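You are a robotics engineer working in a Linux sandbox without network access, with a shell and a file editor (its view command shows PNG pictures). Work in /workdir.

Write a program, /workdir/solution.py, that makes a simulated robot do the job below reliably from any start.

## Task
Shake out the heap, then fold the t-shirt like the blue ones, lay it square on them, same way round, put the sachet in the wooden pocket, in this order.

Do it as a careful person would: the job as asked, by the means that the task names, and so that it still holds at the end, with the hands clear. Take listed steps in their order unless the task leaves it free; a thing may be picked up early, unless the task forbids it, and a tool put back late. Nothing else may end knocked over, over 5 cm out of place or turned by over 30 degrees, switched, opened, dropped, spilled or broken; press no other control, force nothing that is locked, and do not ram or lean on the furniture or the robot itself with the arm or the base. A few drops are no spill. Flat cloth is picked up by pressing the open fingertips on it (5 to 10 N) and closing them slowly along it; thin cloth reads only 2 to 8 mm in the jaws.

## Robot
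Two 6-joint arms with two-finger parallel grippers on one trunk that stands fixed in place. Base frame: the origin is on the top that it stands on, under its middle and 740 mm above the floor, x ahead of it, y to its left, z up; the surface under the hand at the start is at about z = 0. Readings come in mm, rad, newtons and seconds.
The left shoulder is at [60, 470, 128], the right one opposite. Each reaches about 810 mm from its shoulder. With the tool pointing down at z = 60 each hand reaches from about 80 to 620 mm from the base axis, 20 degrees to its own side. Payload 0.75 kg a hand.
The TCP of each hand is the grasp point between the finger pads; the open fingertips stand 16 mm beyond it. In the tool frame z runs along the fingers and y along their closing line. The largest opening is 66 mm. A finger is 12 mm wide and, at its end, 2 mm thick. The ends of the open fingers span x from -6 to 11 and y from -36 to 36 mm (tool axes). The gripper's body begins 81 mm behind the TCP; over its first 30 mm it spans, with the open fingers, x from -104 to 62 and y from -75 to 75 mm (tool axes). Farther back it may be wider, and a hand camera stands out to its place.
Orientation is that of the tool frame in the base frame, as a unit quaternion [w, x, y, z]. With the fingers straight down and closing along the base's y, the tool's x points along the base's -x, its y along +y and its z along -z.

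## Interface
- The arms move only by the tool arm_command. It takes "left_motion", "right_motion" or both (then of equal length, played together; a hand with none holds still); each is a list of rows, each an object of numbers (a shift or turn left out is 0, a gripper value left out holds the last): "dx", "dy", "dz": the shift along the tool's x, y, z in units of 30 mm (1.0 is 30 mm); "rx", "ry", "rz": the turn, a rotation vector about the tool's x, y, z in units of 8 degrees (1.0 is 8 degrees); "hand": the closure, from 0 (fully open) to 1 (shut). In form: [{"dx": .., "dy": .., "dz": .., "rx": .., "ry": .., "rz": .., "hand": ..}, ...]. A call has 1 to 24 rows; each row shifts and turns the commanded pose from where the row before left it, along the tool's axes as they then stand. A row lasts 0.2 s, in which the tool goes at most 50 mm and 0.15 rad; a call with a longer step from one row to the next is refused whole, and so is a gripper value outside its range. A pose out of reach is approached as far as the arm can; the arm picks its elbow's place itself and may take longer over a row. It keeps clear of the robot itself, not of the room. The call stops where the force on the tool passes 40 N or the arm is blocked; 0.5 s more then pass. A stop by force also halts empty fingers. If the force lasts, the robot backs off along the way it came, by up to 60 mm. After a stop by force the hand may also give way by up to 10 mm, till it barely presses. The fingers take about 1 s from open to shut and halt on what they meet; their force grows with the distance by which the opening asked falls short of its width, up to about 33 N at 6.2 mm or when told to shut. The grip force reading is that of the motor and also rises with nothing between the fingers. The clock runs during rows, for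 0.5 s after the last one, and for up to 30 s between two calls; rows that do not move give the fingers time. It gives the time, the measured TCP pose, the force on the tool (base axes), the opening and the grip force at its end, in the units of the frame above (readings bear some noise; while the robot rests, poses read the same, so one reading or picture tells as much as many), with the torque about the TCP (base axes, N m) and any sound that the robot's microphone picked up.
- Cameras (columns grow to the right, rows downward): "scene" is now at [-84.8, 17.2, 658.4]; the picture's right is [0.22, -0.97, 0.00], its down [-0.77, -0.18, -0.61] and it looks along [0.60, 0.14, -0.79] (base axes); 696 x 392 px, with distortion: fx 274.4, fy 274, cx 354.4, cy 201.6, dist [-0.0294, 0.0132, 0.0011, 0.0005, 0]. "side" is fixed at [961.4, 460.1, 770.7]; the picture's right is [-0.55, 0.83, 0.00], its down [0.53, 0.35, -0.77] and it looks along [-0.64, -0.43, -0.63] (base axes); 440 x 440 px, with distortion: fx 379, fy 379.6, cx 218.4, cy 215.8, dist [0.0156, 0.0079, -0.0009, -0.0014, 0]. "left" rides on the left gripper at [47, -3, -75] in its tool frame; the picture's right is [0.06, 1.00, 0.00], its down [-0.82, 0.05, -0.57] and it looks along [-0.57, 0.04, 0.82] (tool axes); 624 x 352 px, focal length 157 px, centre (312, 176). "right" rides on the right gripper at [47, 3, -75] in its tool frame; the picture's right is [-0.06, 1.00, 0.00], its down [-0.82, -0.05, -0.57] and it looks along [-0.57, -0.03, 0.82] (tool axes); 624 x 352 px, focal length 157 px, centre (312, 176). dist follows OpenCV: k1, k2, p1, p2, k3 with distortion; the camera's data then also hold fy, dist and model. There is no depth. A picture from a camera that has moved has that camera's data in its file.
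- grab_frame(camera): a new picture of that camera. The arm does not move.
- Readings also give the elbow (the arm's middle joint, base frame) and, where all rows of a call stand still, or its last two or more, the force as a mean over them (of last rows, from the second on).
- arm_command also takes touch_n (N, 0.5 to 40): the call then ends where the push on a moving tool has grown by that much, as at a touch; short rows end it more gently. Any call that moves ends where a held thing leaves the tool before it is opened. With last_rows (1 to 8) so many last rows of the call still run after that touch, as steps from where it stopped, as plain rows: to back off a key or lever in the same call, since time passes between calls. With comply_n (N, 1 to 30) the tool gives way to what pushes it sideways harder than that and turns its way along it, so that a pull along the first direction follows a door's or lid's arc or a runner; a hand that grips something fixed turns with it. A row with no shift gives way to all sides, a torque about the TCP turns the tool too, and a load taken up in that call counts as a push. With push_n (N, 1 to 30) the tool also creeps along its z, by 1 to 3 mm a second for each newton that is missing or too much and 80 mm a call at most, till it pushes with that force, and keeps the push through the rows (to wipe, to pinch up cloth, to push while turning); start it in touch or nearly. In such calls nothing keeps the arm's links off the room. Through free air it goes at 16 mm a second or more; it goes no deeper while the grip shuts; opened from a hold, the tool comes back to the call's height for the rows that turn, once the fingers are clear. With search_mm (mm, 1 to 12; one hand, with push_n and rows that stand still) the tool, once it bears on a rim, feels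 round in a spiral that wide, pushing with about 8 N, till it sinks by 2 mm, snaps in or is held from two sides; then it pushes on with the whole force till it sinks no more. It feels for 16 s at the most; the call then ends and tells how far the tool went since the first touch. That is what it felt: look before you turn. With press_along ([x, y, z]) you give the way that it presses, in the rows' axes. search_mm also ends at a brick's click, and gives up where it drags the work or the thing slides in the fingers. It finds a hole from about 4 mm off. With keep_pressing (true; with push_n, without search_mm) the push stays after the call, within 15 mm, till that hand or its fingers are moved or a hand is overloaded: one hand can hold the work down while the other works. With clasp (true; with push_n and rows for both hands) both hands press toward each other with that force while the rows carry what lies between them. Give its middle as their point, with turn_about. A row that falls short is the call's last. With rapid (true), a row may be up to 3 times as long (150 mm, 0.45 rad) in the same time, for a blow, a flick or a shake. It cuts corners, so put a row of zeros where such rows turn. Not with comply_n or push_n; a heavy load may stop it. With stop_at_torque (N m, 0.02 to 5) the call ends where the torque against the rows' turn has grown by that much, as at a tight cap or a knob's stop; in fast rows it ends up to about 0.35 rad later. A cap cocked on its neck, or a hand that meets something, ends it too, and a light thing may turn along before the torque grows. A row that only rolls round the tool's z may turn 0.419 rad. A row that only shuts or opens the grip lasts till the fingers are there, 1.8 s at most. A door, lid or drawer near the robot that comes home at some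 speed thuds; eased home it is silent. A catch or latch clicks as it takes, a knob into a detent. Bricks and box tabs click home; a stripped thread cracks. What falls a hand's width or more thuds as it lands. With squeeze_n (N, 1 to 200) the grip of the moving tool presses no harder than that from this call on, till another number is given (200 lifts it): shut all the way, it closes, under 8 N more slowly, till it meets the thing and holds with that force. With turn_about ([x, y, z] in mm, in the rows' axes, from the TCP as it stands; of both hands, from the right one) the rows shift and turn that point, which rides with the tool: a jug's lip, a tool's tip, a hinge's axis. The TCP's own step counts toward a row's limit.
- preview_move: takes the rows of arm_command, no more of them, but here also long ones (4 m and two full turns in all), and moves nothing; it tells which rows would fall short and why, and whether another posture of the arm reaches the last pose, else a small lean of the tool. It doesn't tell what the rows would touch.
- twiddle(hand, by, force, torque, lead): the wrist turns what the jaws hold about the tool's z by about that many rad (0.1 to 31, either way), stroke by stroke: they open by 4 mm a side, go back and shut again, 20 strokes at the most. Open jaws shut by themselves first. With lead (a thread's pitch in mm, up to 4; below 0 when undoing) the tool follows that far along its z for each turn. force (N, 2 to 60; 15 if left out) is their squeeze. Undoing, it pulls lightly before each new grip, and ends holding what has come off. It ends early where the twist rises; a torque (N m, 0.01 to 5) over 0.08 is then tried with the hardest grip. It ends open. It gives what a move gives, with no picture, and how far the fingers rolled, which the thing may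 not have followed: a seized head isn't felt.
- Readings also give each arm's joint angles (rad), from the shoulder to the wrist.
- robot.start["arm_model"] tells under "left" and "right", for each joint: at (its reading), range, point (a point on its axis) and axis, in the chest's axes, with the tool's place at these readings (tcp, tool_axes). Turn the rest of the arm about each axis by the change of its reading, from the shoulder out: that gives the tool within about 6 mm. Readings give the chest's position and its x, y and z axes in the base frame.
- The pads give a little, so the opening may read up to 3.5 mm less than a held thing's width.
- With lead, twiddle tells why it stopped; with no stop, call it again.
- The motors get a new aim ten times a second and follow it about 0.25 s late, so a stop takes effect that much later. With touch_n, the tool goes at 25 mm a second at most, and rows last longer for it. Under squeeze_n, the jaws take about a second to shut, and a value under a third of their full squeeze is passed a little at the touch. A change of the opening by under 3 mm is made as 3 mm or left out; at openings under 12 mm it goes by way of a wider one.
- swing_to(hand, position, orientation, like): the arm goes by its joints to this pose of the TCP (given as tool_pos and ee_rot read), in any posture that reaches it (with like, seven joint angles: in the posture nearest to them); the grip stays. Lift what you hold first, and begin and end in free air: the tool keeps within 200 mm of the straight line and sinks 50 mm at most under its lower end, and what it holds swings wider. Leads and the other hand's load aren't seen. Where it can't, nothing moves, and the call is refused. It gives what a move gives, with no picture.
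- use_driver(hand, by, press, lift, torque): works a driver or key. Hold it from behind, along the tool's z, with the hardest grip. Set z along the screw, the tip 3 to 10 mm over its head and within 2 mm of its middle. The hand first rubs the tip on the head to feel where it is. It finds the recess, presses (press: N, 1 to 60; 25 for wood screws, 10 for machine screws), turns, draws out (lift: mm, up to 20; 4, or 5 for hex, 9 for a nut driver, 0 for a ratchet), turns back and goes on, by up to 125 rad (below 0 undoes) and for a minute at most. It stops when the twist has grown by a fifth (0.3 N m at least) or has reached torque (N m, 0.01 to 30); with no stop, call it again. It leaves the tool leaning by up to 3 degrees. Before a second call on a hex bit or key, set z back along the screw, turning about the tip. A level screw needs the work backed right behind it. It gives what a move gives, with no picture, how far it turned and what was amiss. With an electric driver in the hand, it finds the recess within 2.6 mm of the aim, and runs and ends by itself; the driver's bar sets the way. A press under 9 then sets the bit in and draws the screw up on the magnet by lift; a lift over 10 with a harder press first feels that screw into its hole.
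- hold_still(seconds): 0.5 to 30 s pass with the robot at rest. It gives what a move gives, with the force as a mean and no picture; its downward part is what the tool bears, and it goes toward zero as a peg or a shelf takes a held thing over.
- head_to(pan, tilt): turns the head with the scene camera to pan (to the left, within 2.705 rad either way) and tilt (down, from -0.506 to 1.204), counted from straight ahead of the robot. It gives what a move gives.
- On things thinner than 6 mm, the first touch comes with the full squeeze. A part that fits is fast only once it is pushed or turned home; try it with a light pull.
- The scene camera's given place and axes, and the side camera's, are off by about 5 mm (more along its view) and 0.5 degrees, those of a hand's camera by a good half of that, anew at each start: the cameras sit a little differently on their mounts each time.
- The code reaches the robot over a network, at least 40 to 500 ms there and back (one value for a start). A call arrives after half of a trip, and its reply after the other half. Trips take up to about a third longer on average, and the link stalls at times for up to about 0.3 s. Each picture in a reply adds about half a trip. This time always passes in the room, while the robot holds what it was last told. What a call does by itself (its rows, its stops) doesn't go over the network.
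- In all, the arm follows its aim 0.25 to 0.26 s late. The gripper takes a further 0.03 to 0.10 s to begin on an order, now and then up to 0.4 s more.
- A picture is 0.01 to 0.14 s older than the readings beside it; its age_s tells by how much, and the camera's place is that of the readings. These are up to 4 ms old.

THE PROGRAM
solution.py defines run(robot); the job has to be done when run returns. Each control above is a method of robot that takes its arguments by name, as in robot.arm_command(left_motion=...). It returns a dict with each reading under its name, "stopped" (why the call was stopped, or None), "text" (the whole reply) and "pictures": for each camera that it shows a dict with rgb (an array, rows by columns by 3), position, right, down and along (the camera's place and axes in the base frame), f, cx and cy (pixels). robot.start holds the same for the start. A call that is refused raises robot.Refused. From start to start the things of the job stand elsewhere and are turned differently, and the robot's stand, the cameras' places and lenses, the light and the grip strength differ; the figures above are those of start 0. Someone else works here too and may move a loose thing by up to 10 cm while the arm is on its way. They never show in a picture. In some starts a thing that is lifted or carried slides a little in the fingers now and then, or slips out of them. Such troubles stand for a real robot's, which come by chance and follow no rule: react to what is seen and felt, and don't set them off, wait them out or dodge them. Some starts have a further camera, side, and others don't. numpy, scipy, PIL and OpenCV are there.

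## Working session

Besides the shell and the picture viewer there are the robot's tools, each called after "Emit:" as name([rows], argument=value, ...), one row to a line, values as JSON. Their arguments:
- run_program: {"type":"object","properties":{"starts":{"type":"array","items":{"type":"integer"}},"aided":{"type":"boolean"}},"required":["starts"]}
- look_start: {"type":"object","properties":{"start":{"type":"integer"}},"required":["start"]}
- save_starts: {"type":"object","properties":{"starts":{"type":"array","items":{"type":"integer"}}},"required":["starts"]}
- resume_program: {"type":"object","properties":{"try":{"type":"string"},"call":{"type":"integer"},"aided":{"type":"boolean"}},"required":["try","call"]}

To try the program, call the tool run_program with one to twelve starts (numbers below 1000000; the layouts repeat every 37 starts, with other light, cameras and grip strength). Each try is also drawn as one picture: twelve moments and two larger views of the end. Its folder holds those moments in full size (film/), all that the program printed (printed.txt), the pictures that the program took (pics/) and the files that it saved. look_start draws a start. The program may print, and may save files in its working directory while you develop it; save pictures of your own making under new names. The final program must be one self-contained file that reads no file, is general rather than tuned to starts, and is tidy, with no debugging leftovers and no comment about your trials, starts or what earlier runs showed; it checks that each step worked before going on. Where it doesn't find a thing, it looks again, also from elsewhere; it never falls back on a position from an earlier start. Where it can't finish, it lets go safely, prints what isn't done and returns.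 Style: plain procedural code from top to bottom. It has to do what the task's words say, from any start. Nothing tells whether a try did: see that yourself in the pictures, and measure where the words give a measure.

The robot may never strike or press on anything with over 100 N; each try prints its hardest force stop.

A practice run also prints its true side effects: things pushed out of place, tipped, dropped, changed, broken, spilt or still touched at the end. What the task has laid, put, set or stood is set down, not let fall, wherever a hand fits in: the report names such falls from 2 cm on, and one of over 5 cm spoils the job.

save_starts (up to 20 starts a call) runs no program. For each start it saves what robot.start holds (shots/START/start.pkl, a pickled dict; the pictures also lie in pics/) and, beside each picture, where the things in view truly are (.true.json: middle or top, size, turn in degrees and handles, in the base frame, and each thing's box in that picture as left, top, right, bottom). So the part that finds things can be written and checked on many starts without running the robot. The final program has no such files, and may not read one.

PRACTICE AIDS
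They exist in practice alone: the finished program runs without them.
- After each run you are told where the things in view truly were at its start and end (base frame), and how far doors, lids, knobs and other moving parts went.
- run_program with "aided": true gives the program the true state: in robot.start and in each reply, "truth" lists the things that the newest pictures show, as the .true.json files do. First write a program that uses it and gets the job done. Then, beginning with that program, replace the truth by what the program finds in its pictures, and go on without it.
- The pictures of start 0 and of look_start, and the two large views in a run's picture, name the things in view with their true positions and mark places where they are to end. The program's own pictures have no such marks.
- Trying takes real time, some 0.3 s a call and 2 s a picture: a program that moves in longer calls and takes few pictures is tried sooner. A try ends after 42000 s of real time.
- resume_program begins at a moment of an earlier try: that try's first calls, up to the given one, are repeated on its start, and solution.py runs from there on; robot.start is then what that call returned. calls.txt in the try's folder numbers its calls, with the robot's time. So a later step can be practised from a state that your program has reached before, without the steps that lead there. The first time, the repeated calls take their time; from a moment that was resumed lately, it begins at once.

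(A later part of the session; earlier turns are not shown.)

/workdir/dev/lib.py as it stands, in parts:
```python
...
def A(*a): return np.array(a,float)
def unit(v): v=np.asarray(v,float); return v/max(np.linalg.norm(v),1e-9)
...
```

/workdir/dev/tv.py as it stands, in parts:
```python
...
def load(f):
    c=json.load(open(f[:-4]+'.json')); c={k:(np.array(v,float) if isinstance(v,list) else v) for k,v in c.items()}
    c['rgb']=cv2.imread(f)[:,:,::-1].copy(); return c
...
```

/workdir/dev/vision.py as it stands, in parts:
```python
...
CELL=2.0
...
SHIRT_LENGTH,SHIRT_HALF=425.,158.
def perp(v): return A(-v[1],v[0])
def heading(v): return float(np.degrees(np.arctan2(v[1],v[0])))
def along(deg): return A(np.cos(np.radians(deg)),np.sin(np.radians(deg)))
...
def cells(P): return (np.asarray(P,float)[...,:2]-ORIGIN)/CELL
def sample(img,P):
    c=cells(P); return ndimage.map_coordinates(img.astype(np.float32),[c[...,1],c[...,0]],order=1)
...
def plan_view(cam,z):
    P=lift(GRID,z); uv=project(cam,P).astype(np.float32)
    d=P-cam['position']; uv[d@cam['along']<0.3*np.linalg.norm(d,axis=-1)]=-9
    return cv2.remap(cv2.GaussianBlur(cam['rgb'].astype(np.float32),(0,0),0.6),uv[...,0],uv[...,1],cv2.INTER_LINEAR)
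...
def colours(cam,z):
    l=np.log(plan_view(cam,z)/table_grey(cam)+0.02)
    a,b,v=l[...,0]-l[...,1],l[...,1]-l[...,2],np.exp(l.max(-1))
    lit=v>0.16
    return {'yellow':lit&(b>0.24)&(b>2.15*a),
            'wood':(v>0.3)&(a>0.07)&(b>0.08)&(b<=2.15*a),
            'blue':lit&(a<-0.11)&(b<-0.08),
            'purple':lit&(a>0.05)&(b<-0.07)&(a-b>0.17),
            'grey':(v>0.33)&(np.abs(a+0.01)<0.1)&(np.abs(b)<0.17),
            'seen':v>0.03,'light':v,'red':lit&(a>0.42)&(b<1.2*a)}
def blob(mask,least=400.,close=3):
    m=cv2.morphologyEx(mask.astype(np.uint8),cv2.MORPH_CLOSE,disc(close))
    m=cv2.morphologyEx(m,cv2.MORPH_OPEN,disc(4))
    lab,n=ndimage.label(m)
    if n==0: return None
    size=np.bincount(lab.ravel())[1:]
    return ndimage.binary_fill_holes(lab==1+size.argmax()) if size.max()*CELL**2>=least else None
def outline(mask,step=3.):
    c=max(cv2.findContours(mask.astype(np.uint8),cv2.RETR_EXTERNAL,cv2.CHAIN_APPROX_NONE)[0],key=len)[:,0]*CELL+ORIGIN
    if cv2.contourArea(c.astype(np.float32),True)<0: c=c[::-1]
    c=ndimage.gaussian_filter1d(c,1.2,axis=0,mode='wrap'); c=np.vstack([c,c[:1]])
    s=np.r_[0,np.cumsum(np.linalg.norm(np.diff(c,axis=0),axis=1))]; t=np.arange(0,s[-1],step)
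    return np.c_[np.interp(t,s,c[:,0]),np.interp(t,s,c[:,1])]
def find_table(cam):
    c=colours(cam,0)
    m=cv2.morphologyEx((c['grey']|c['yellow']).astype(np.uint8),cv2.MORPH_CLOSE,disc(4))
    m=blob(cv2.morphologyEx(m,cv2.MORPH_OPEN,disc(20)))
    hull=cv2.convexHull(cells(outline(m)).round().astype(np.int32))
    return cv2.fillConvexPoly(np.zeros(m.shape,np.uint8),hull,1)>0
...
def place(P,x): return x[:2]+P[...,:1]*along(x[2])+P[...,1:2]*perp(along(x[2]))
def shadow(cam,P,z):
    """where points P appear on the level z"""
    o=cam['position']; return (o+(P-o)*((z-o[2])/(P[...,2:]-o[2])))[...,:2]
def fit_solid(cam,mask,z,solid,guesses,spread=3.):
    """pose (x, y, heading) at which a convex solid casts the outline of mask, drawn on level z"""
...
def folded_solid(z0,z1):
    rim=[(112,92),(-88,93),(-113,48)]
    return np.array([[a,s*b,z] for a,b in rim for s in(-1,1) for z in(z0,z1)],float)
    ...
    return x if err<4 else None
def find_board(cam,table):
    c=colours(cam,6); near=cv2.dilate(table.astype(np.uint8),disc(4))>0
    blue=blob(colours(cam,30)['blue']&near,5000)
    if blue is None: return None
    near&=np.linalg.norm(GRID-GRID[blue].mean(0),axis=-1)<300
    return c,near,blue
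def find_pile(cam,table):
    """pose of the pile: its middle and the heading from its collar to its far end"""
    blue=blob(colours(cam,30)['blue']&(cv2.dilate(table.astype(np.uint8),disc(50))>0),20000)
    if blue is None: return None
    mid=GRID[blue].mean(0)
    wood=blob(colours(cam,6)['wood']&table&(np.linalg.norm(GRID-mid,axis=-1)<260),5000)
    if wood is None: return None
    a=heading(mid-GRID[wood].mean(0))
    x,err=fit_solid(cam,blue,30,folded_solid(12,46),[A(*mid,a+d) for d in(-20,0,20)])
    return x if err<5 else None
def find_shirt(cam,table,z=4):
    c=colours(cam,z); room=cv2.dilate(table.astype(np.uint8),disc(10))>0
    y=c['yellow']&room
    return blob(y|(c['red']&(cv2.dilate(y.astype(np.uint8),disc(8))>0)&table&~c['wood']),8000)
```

View /workdir/view/m.png

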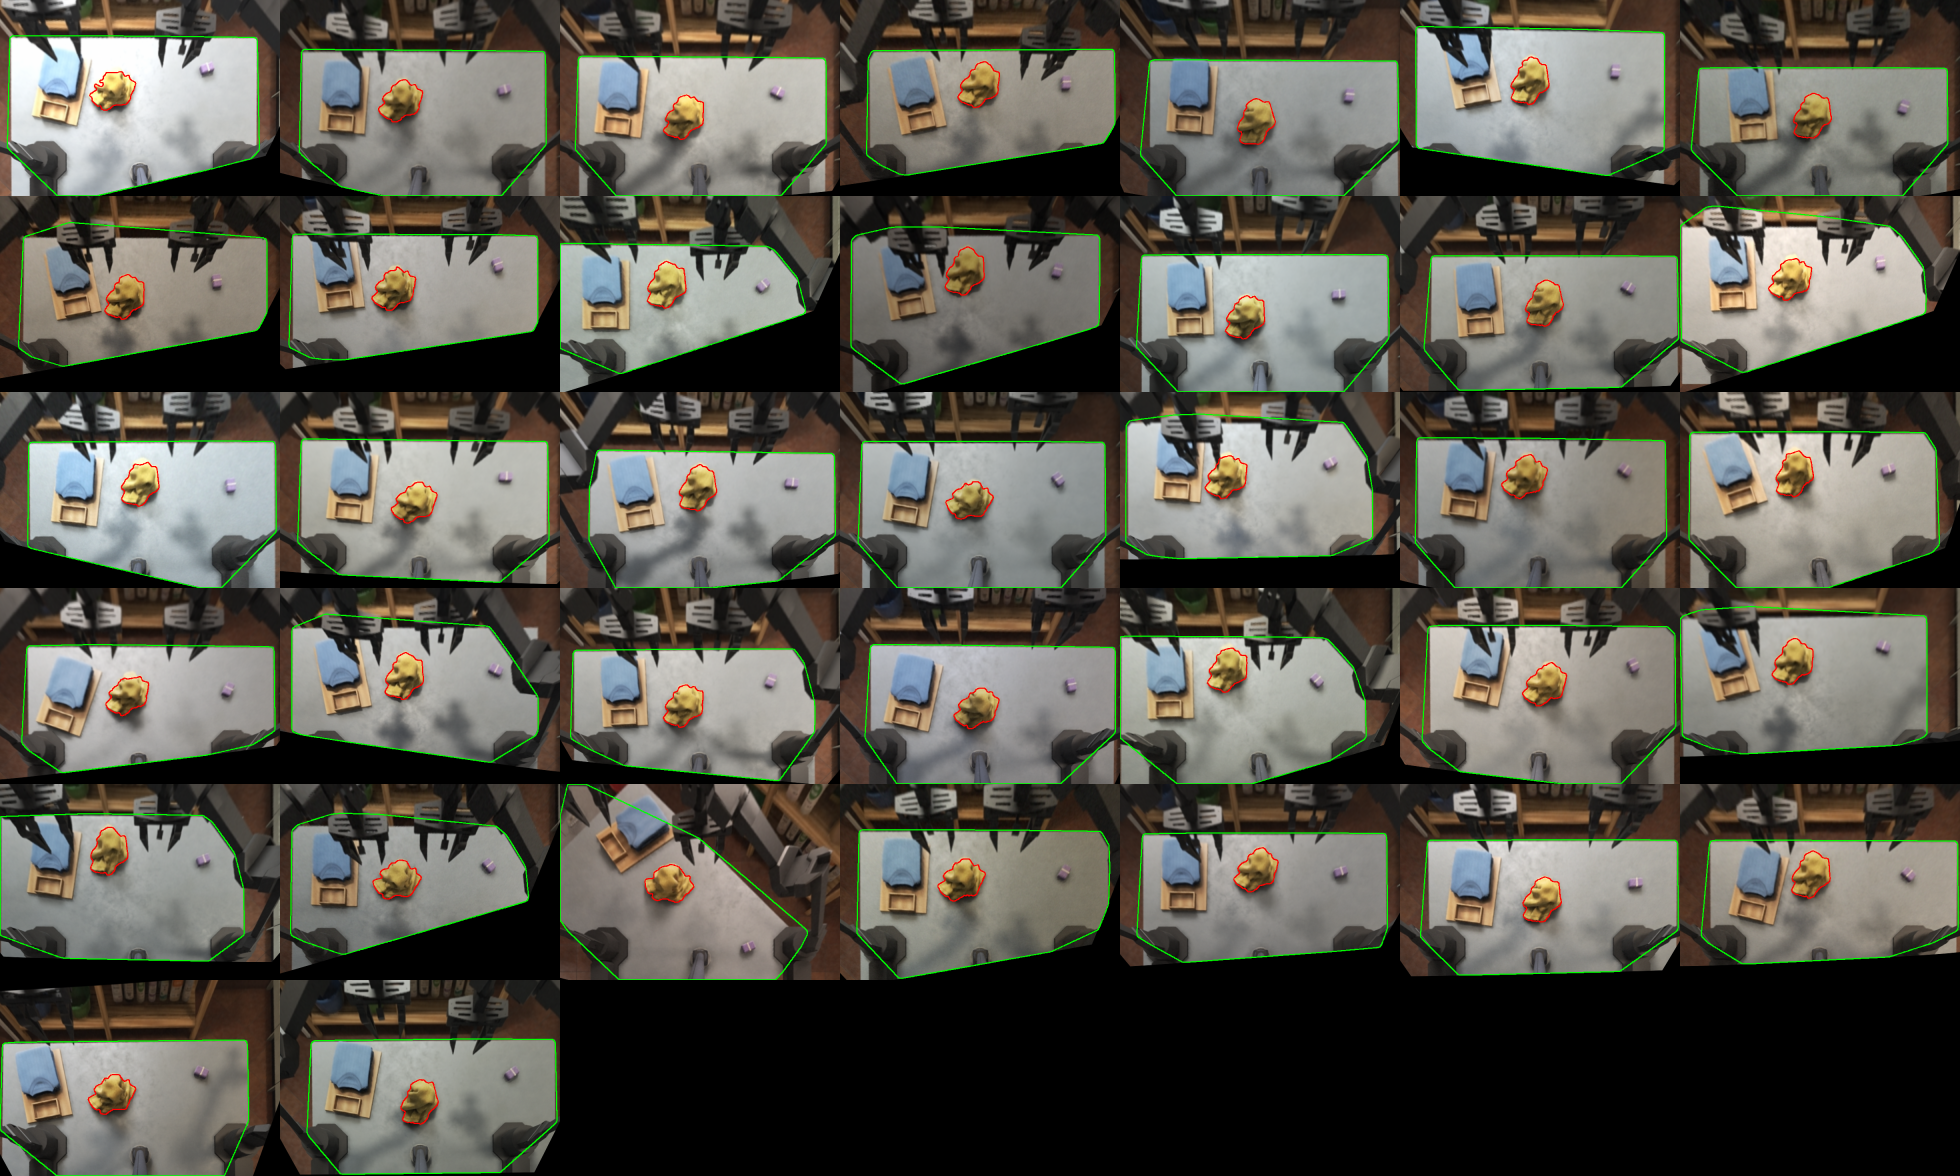

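```bash
cd /workdir; cat > dev/t2.py <<'E'
import sys,pickle,json,time; sys.path.insert(0,'dev')
exec(open('dev/lib.py').read()); exec(open('dev/vision.py').read())
tiles=[]
for s in (4,11,12,21,24,35,36,30):
    d=pickle.load(open(f'shots/{s}/start.pkl','rb')); TT=json.load(open(f'shots/{s}/pics/000_scene.true.json'))['things']; T={t['name']:t for t in sorted(TT,key=lambda t:t.get('centre',[0,0,0])[2])}
    cam=d['pictures']['scene']; t=T['folded blue t-shirt']; x=A(*t['centre'][:2],t['yaw']-90)
    blue=blob(colours(cam,30)['blue'],20000)
    f,err=fit_solid(cam,blue,30,folded_solid(12,46),[x]); print(s,np.round(f-x,1),err)
    im=plan_view(cam,30).clip(0,255).astype(np.uint8)[:,:,::-1].copy(); k=3; im=cv2.resize(im,None,fx=k,fy=k,interpolation=cv2.INTER_CUBIC)
    px=lambda P:((cells(P)+.5)*k-.5).round().astype(np.int32)
    cv2.polylines(im,[px(outline(blue))],True,(0,0,255),1)
    so=folded_solid(12,46); h=shadow(cam,np.c_[place(so,x),so[:,2]],30); cv2.polylines(im,[cv2.convexHull(px(h))],True,(0,255,0),1)
    c=px(x[:2]-A(40,0)); im=np.pad(im,((300,300),(300,300),(0,0)))[c[1]+60:c[1]+540,c[0]+10:c[0]+590]
    tiles.append(np.ascontiguousarray(im.transpose(1,0,2)[::-1,::-1]))
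cv2.imwrite('view/m.png',np.vstack([np.hstack(tiles[i:i+4]) for i in range(0,8,4)]))
E
python3 dev/t2.py
```

```text
4 [ 1.8 -5.7  1.5] 14.367754311029472
11 [-15.5  12.1   1. ] 9.153841563077435
12 [  4.5 -11.6  -1.2] 17.166067747504997
21 [15.5 -6.3 -1. ] 13.109332005072844
24 [-2.3 -6.1  0.1] 13.811081379161998
35 [ 8.1  6.8 11.8] 10.585605424076078
36 [18.2 11.8  2. ] 7.447165409390607
30 [ 9.9 19.2  0.4] 7.381084853396146
```

View /workdir/view/m.png

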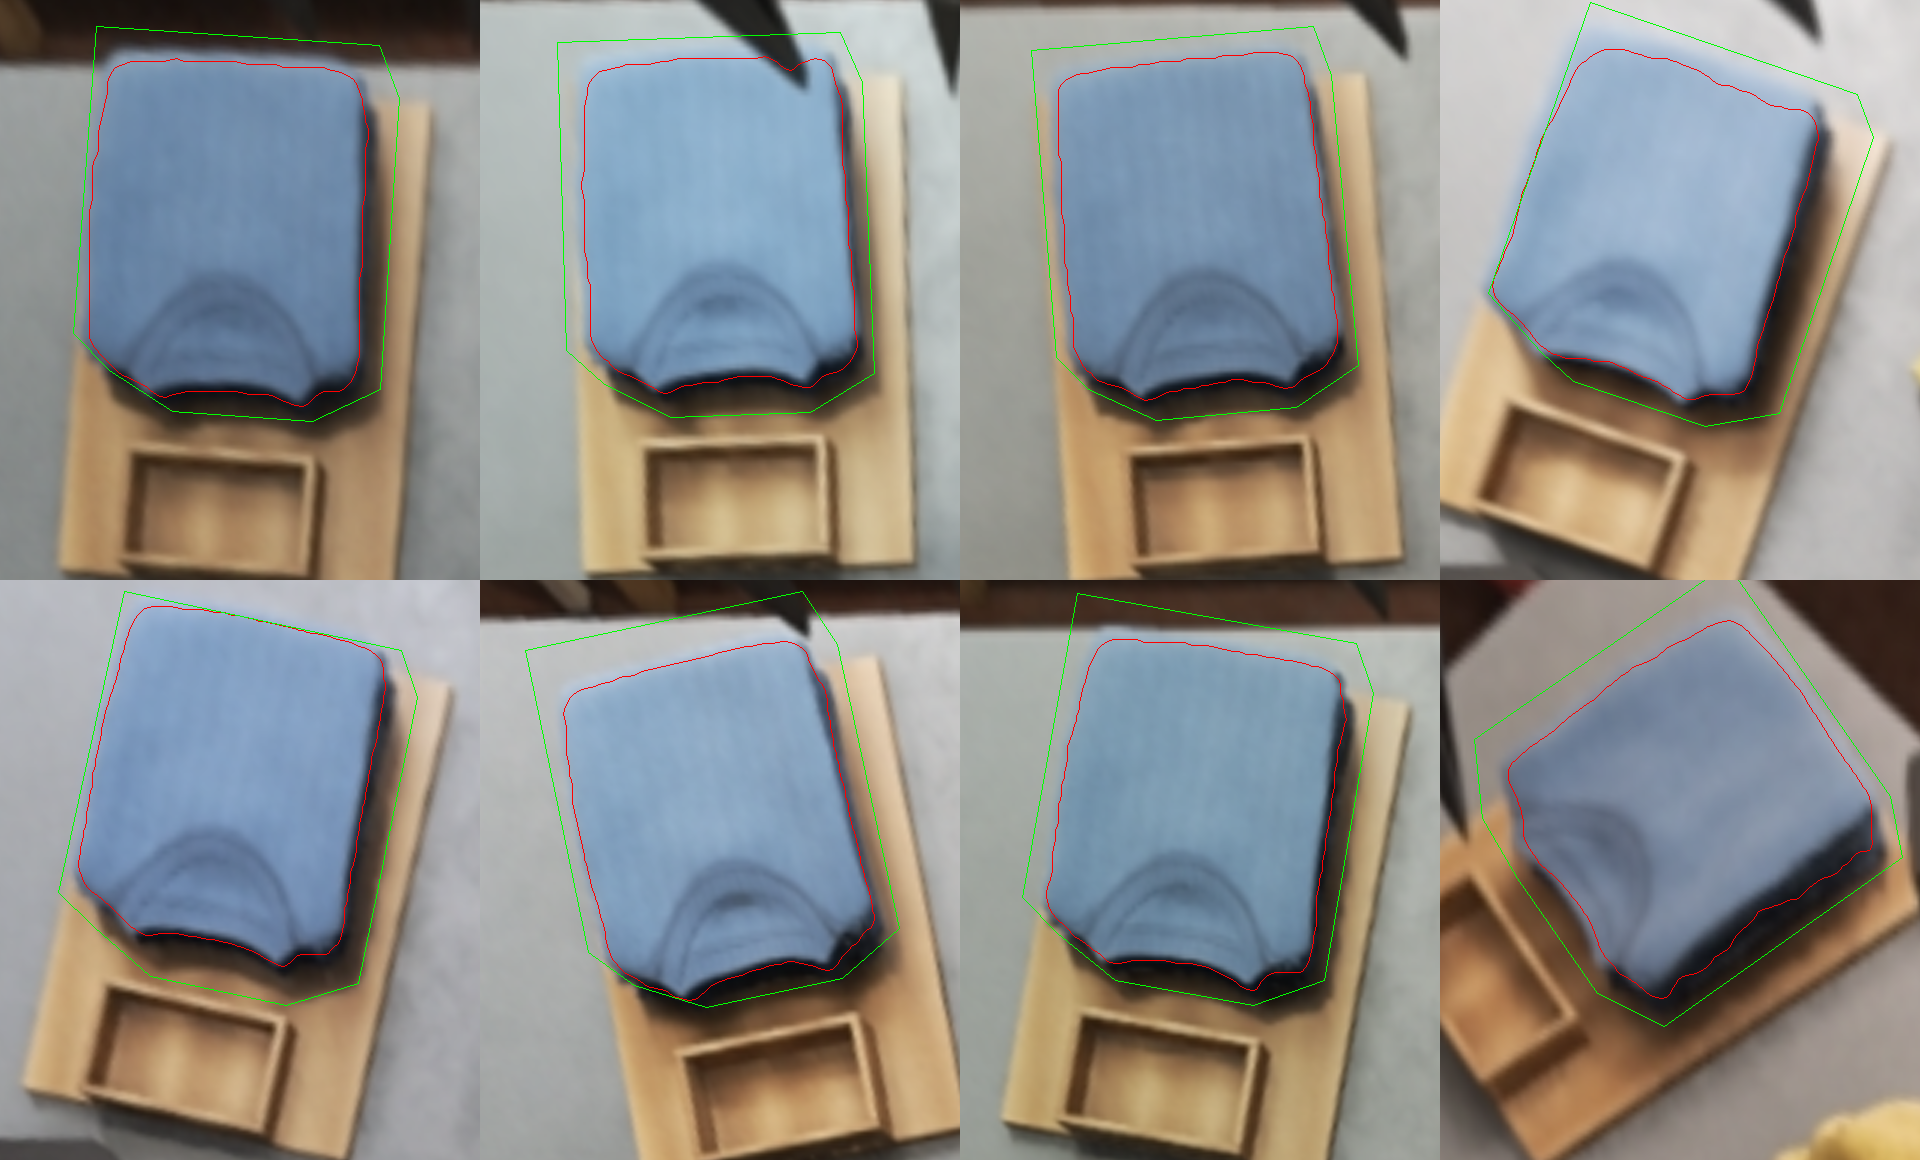

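```bash
cd /workdir; python3 - <<'E'
s=open('dev/vision.py').read()
s=s.replace("'blue':lit&(a<-0.11)&(b<-0.08)","'blue':(v>0.3)&(a<-0.075)&(a+b<-0.17)")
s=s.replace("rim=[(112,92),(-88,93),(-113,48)]","rim=[(110,78),(100,89),(-88,90),(-112,48)]")
s=s.replace("blue=blob(colours(cam,30)['blue']&(cv2","blue=blob(colours(cam,42)['blue']&(cv2")
s=s.replace("fit_solid(cam,blue,30,folded_solid(12,46)","fit_solid(cam,blue,42,folded_solid(40,43)")
i=s.index('def find_board'); j=s.index('def find_pile'); s=s[:i]+s[j:]
open('dev/vision.py','w').write(s)
E
python3 dev/t1.py
```

```text
0 sachet [10.1 -0.8  8.8] pile [11.3 -3.   0.9] 0.55
1 sachet [-6.6  6.6 11. ] pile [-12.8  -3.    2.6] 0.52
2 sachet [ 7.8  4.9 -5. ] pile [8.5 7.  1. ] 0.56
3 sachet [-1.6 10.3 -7.2] pile [-11.7  10.4   2.9] 0.52
4 sachet [-6.2 -4.1 -5.4] pile [-9.4  1.8  1.7] 0.52
5 sachet [-6.5  7.4 -8.5] pile None 0.52
6 sachet [ 5.2 -0.6 -4.8] pile [ 0.8  2.6 -1.7] 0.53
7 sachet [-8.7 -2.5 -5.6] pile None 0.53
8 sachet [-1.9 -5.1 -5.6] pile None 0.56
9 sachet [-2.6  2.1  4.9] pile [-1.7  5.9  0. ] 0.65
10 sachet [ 1.4 -9.9 -4.6] pile [ -3.2 -13.   -0.1] 0.53
11 sachet [ 2.8 -4.3  8.7] pile [-3.8 -4.6  4. ] 0.51
12 sachet [-0.8 -2.1 -2.3] pile [-6.4  1.   2.1] 0.54
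13 sachet [ -1.    3.5 -10.1] pile None 0.54
14 sachet [-0.5  7.6 -5.2] pile [-11.9   5.8   4.2] 0.52
15 sachet [  0.2  -1.1 -19.4] pile [ 0.6 -2.2  3.4] 0.52
16 sachet [-4.8  9.7 10.7] pile [ 0.1 -1.7 -3.9] 0.51
17 sachet [-1.3  7.5 14.6] pile [-12.5  -0.8   0.6] 0.51
18 sachet [-2.3 19.4 13.1] pile None 0.41
19 sachet [3.5 9.  0.2] pile [ 2.5 12.3  0.7] 0.52
20 sachet [-6.   6.2 10.8] pile None 0.53
21 sachet [ 4.6  9.4 -6.1] pile [-6.3 12.4  1.5] 0.52
22 sachet [ 1.4 -4.1 -2.2] pile None 0.64
23 sachet [-8.6 10.  -6.7] pile None 0.51
24 sachet [ 4.3  6.4 -3.6] pile [7.5 0.6 1. ] 0.54
25 sachet [-2.   6.  10.6] pile [-8.7  0.5  2. ] 0.52
26 sachet [ 4.8  8.6 13.2] pile None 0.52
27 sachet [8.  1.8 0.8] pile None 0.53
28 sachet [-6.3 12.4  8. ] pile None 0.5
29 sachet [-11.   -0.7   7.7] pile [-5.6 -6.9 -0.9] 0.51
30 sachet [ 1.  -2.8  2.6] pile [-10.4  -4.   -0.1] 0.49
31 sachet [ 9.7 -5.6 -3.3] pile [7.2 1.8 1. ] 0.51
32 sachet [ 2.8 -0.1  7.9] pile [  0.7 -11.6  -2.3] 0.58
33 sachet [12.5  0.1  6.2] pile [7.7 8.5 2.5] 0.51
34 sachet [10.1 -2.3  0.8] pile [9.5 2.5 1.5] 0.52
35 sachet [-3.7 -1.  -1.6] pile [-18.8  -6.1   1. ] 0.57
36 sachet [1.3 5.  6.1] pile [-12.2  -1.8   1.5] 0.52
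```

```bash
cd /workdir; cat >> dev/vision.py <<'E'
def to_frame(P,x): return (np.asarray(P,float)[...,:2]-x[:2])@np.column_stack([along(x[2]),perp(along(x[2]))])
def far_ends(cam,shirt):
    """the two ends of the heap, the left one first"""
    edge=outline(shirt,4.); view=unit(edge.mean(0)-cam['position'][:2])
    d=edge[:,None]-edge[None]
    length=np.hypot(0.8*d@view,d@perp(view))*(d[...,1]>0.7*np.abs(d[...,0]))
    i,j=np.unravel_index(length.argmax(),length.shape)
    return edge[i],edge[j]
def corners(edge,arm=11):
    back,ahead=np.roll(edge,arm,0)-edge,np.roll(edge,-arm,0)-edge
    angle=np.degrees(np.arctan2(ahead[:,0]*back[:,1]-ahead[:,1]*back[:,0],(ahead*back).sum(1)))%360
    return np.flatnonzero((angle==ndimage.minimum_filter1d(angle,arm,mode='wrap'))&(angle<140))
def find_hem(shirt):
    """(misfit, corner a, corner b); the shirt lies to the left of the way from a to b"""
    edge=outline(shirt); n=len(edge); best=None; idx=corners(edge)
    for i in idx:
        for j in idx:
            a,b=edge[i],edge[j]; width=np.linalg.norm(b-a); k=(j-i)%n
            if not 215<width<350 or 3*k>1.45*width: continue
            t=(b-a)/width; u=perp(t)
            bow=np.abs((np.roll(edge,-i,0)[:k]-a)@u).mean()
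            s=np.arange(5,45)
            lean=sum(np.abs((edge[(m+d*s)%n]-edge[m])@t).mean() for m,d in((i,-1),(j,1)))
            misfit=abs(width-2*SHIRT_HALF+4)/20+bow/5+lean/16
            if best is None or misfit<best[0]: best=(misfit,a,b)
    return best
def side_line(P,lo,hi,sign):
    """outermost edge on one side between lo and hi along the shirt, as (offset, slope) and its roughness"""
    us=np.arange(lo,hi,8.); vs=[]
    for u in us:
        near=P[np.abs(P[:,0]-u)<4,1]*sign; vs.append(near.max()*sign if len(near) else 0.)
    fit=optimize.least_squares(lambda c:c[0]+c[1]*us-vs,[np.median(vs),0],loss='soft_l1',f_scale=2.,x_scale=[1,0.01])
    return fit.x,float(np.abs(fit.fun).mean())
def measure_flat(shirt):
    hem=find_hem(shirt)
    if hem is None: return None
    edge=outline(shirt); x=A(*(hem[1]+hem[2])/2,heading(perp(hem[2]-hem[1])))
    for _ in range(2):
        P=to_frame(edge,x); (l,_),(r,_)=side_line(P,25,215,1),side_line(P,25,215,-1)
        x=A(*place(A(0,(l[0]+r[0])/2),x),x[2]+np.degrees(np.arctan((l[1]+r[1])/2)))
    P=to_frame(edge,x); width=l[0]-r[0]+120*(l[1]-r[1])
    body=np.array([(u,v) for u in range(15,400,6) for v in range(-140,141,7) if u<400-0.4*max(abs(v)-55,0)],float)
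    return {'frame':x,'width':width,'length':P[np.abs(P[:,1])<80,0].max(),'cover':float(sample(shirt,place(body,x)).mean()),
            'area':shirt.sum()*CELL**2,'hem':hem[0],'span':(P[:,1].min(),P[:,1].max())}
E
cat > dev/t3.py <<'E'
import sys,pickle,json,time,glob; sys.path.insert(0,'dev')
from tv import load
exec(open('dev/lib.py').read()); exec(open('dev/vision.py').read())
o=[]
for s in range(37):
    d=pickle.load(open(f'shots/{s}/start.pkl','rb')); t=json.load(open(f'shots/{s}/pics/000_scene.true.json'))['things'][0]
    cam=d['pictures']['scene']; tb=find_table(cam); sh=find_shirt(cam,tb); a,b=far_ends(cam,sh)
    c=np.array(t['centre'][:2]); oc=np.array(t['own_corners'])[:,:2]; x=A(*c,heading(oc[2]-oc[3]))
    o.append((round(x[2]),s,np.round(to_frame(a,x)),np.round(to_frame(b,x))))
print(np.round(to_frame(oc,x)),np.round(to_frame(np.array(t['corners']),x)),np.round(to_frame(np.array(t['neck']),x)))
for r in sorted(o,key=lambda r:r[0]): print(*r,end=' | ')
print()
for f in sorted(glob.glob('runs/006*/pics/0[1-9]*_scene.png')):
    cam=load(f); tb=find_table(cam); sh=find_shirt(cam,tb); h=find_hem(sh); m=measure_flat(sh)
    print(f, h and [np.round(v,1) for v in h], m and {k:np.round(v,2) for k,v in m.items()}, find_pile(cam,tb))
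E
python3 dev/t3.py
```

```text
[[-37. -71.]
 [ -6.  -3.]
 [110.  -8.]
 [-94.  -8.]] [[  89.   63.]
 [-121.  -11.]
 [ -94.  -61.]
 [ 127.  -19.]] [63. 61.]
85 30 [122.  -6.] [-123.   -8.] | 98 17 [123. -17.] [-115.   -8.] | 98 29 [121. -10.] [-122.   -1.] | 105 35 [125.  -7.] [-118.   -5.] | 107 31 [121. -25.] [-124.  -19.] | 108 0 [117. -27.] [-121.  -19.] | 111 15 [121. -22.] [-119.  -13.] | 111 19 [130. -29.] [-111.  -18.] | 112 24 [121. -27.] [-119.  -18.] | 114 1 [125. -10.] [-112.   -4.] | 114 32 [118. -14.] [-121.   -9.] | 115 26 [124. -24.] [-114.  -16.] | 117 8 [116. -17.] [-125.   -8.] | 118 13 [123. -17.] [-115.   -8.] | 118 21 [128. -24.] [-109.  -16.] | 122 18 [134. -24.] [-103.  -14.] | 123 3 [130. -20.] [-110.  -12.] | 123 27 [120. -19.] [-118.  -15.] | 126 23 [124. -12.] [-112.   -8.] | 127 25 [123. -18.] [-114.  -13.] | 128 2 [123. -27.] [-120.  -20.] | 129 7 [119. -13.] [-120.   -5.] | 131 10 [119.  -8.] [-122.   -6.] | 131 11 [120. -15.] [-121.   -9.] | 133 22 [120. -16.] [-121.  -10.] | 133 34 [117. -25.] [-126.  -22.] | 134 9 [126. -22.] [-116.  -14.] | 135 14 [129. -15.] [-107.  -15.] | 136 5 [131. -22.] [-107.  -13.] | 136 6 [123. -17.] [-119.  -16.] | 136 28 [126. -18.] [-109.  -13.] | 136 33 [120. -25.] [-123.  -18.] | 137 20 [129. -13.] [-107.  -10.] | 138 16 [121. -17.] [-114.  -12.] | 141 12 [122. -14.] [-118.   -9.] | 143 36 [123. -16.] [-117.  -11.] | 145 4 [128. -13.] [-115.   -5.] | 
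runs/006_start15/pics/015_scene.png [np.float64(2.8), array([193.8,  86.8]), array([ 237.1, -217.8])] {'frame': array([215.61, -66.7 ,   7.34]), 'width': np.float64(322.73), 'length': np.float64(258.64), 'cover': np.float64(0.64), 'area': np.float64(92980.0), 'hem': np.float64(2.82), 'span': array([-198.48,  243.84])} [444.19318009 327.46084963  -3.26572133]
runs/006_start15/pics/031_scene.png [np.float64(1.2), array([95.7, 98.8]), array([  91.8, -211. ])] {'frame': array([ 93.89, -48.2 ,  -3.12]), 'width': np.float64(309.81), 'length': np.float64(370.29), 'cover': np.float64(0.91), 'area': np.float64(121944.0), 'hem': np.float64(1.22), 'span': array([-209.82,  202.47])} [444.1236739  327.51138748  -3.48133162]
runs/006_start17/pics/015_scene.png [np.float64(2.5), array([170. , 101.3]), array([ 176.9, -206.4])] {'frame': array([173.48, -53.1 ,   1.02]), 'width': np.float64(315.6), 'length': np.float64(272.91), 'cover': np.float64(0.68), 'area': np.float64(96428.0), 'hem': np.float64(2.52), 'span': array([-217.41,  236.7 ])} [421.99869081 336.72387512  -7.87015527]
runs/006_start17/pics/030_scene.png [np.float64(1.3), array([ 92.7, 112.7]), array([  99.7, -190.7])] {'frame': array([ 96.14, -37.97,  -0.47]), 'width': np.float64(314.27), 'length': np.float64(417.31), 'cover': np.float64(1.0), 'area': np.float64(133508.0), 'hem': np.float64(1.31), 'span': array([-199.82,  206.  ])} [422.11723129 336.25740273  -7.99196155]
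runs/006_start32/pics/015_scene.png [np.float64(6.6), array([ 441.9, -218.9]), array([ 181.4, -106. ])] {'frame': array([ 333.72, -175.01, -161.61]), 'width': np.float64(169.63), 'length': np.float64(246.08), 'cover': np.float64(0.31), 'area': np.float64(43040.0), 'hem': np.float64(6.57), 'span': array([-113.95,  108.55])} [453.40856766 373.12169149   0.59830647]
runs/006_start32/pics/029_scene.png [np.float64(4.4), array([391.2, 135.1]), array([103.2, 144.3])] {'frame': array([268.74, 139.61, -93.2 ]), 'width': np.float64(226.35), 'length': np.float64(364.16), 'cover': np.float64(0.74), 'area': np.float64(85224.0), 'hem': np.float64(4.37), 'span': array([-168.2 ,  136.39])} [453.4504137  373.41527601   0.65993573]
runs/006_start4/pics/014_scene.png [np.float64(4.1), array([170. , 112.5]), array([ 138.5, -204.1])] {'frame': array([154.52, -43.29,  -3.92]), 'width': np.float64(323.97), 'length': np.float64(268.21), 'cover': np.float64(0.68), 'area': np.float64(100332.0), 'hem': np.float64(4.14), 'span': array([-229.82,  245.79])} [426.02540284 327.89984105  -2.2468815 ]
runs/006_start4/pics/030_scene.png [np.float64(3.4), array([108.5,  86.3]), array([  99.7, -216.2])] {'frame': array([ 96.56, -57.15,  -5.12]), 'width': np.float64(359.67), 'length': np.float64(334.64), 'cover': np.float64(0.81), 'area': np.float64(114172.0), 'hem': np.float64(3.45), 'span': array([-186.29,  256.47])} [426.02430804 328.0221433   -1.993368  ]
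```

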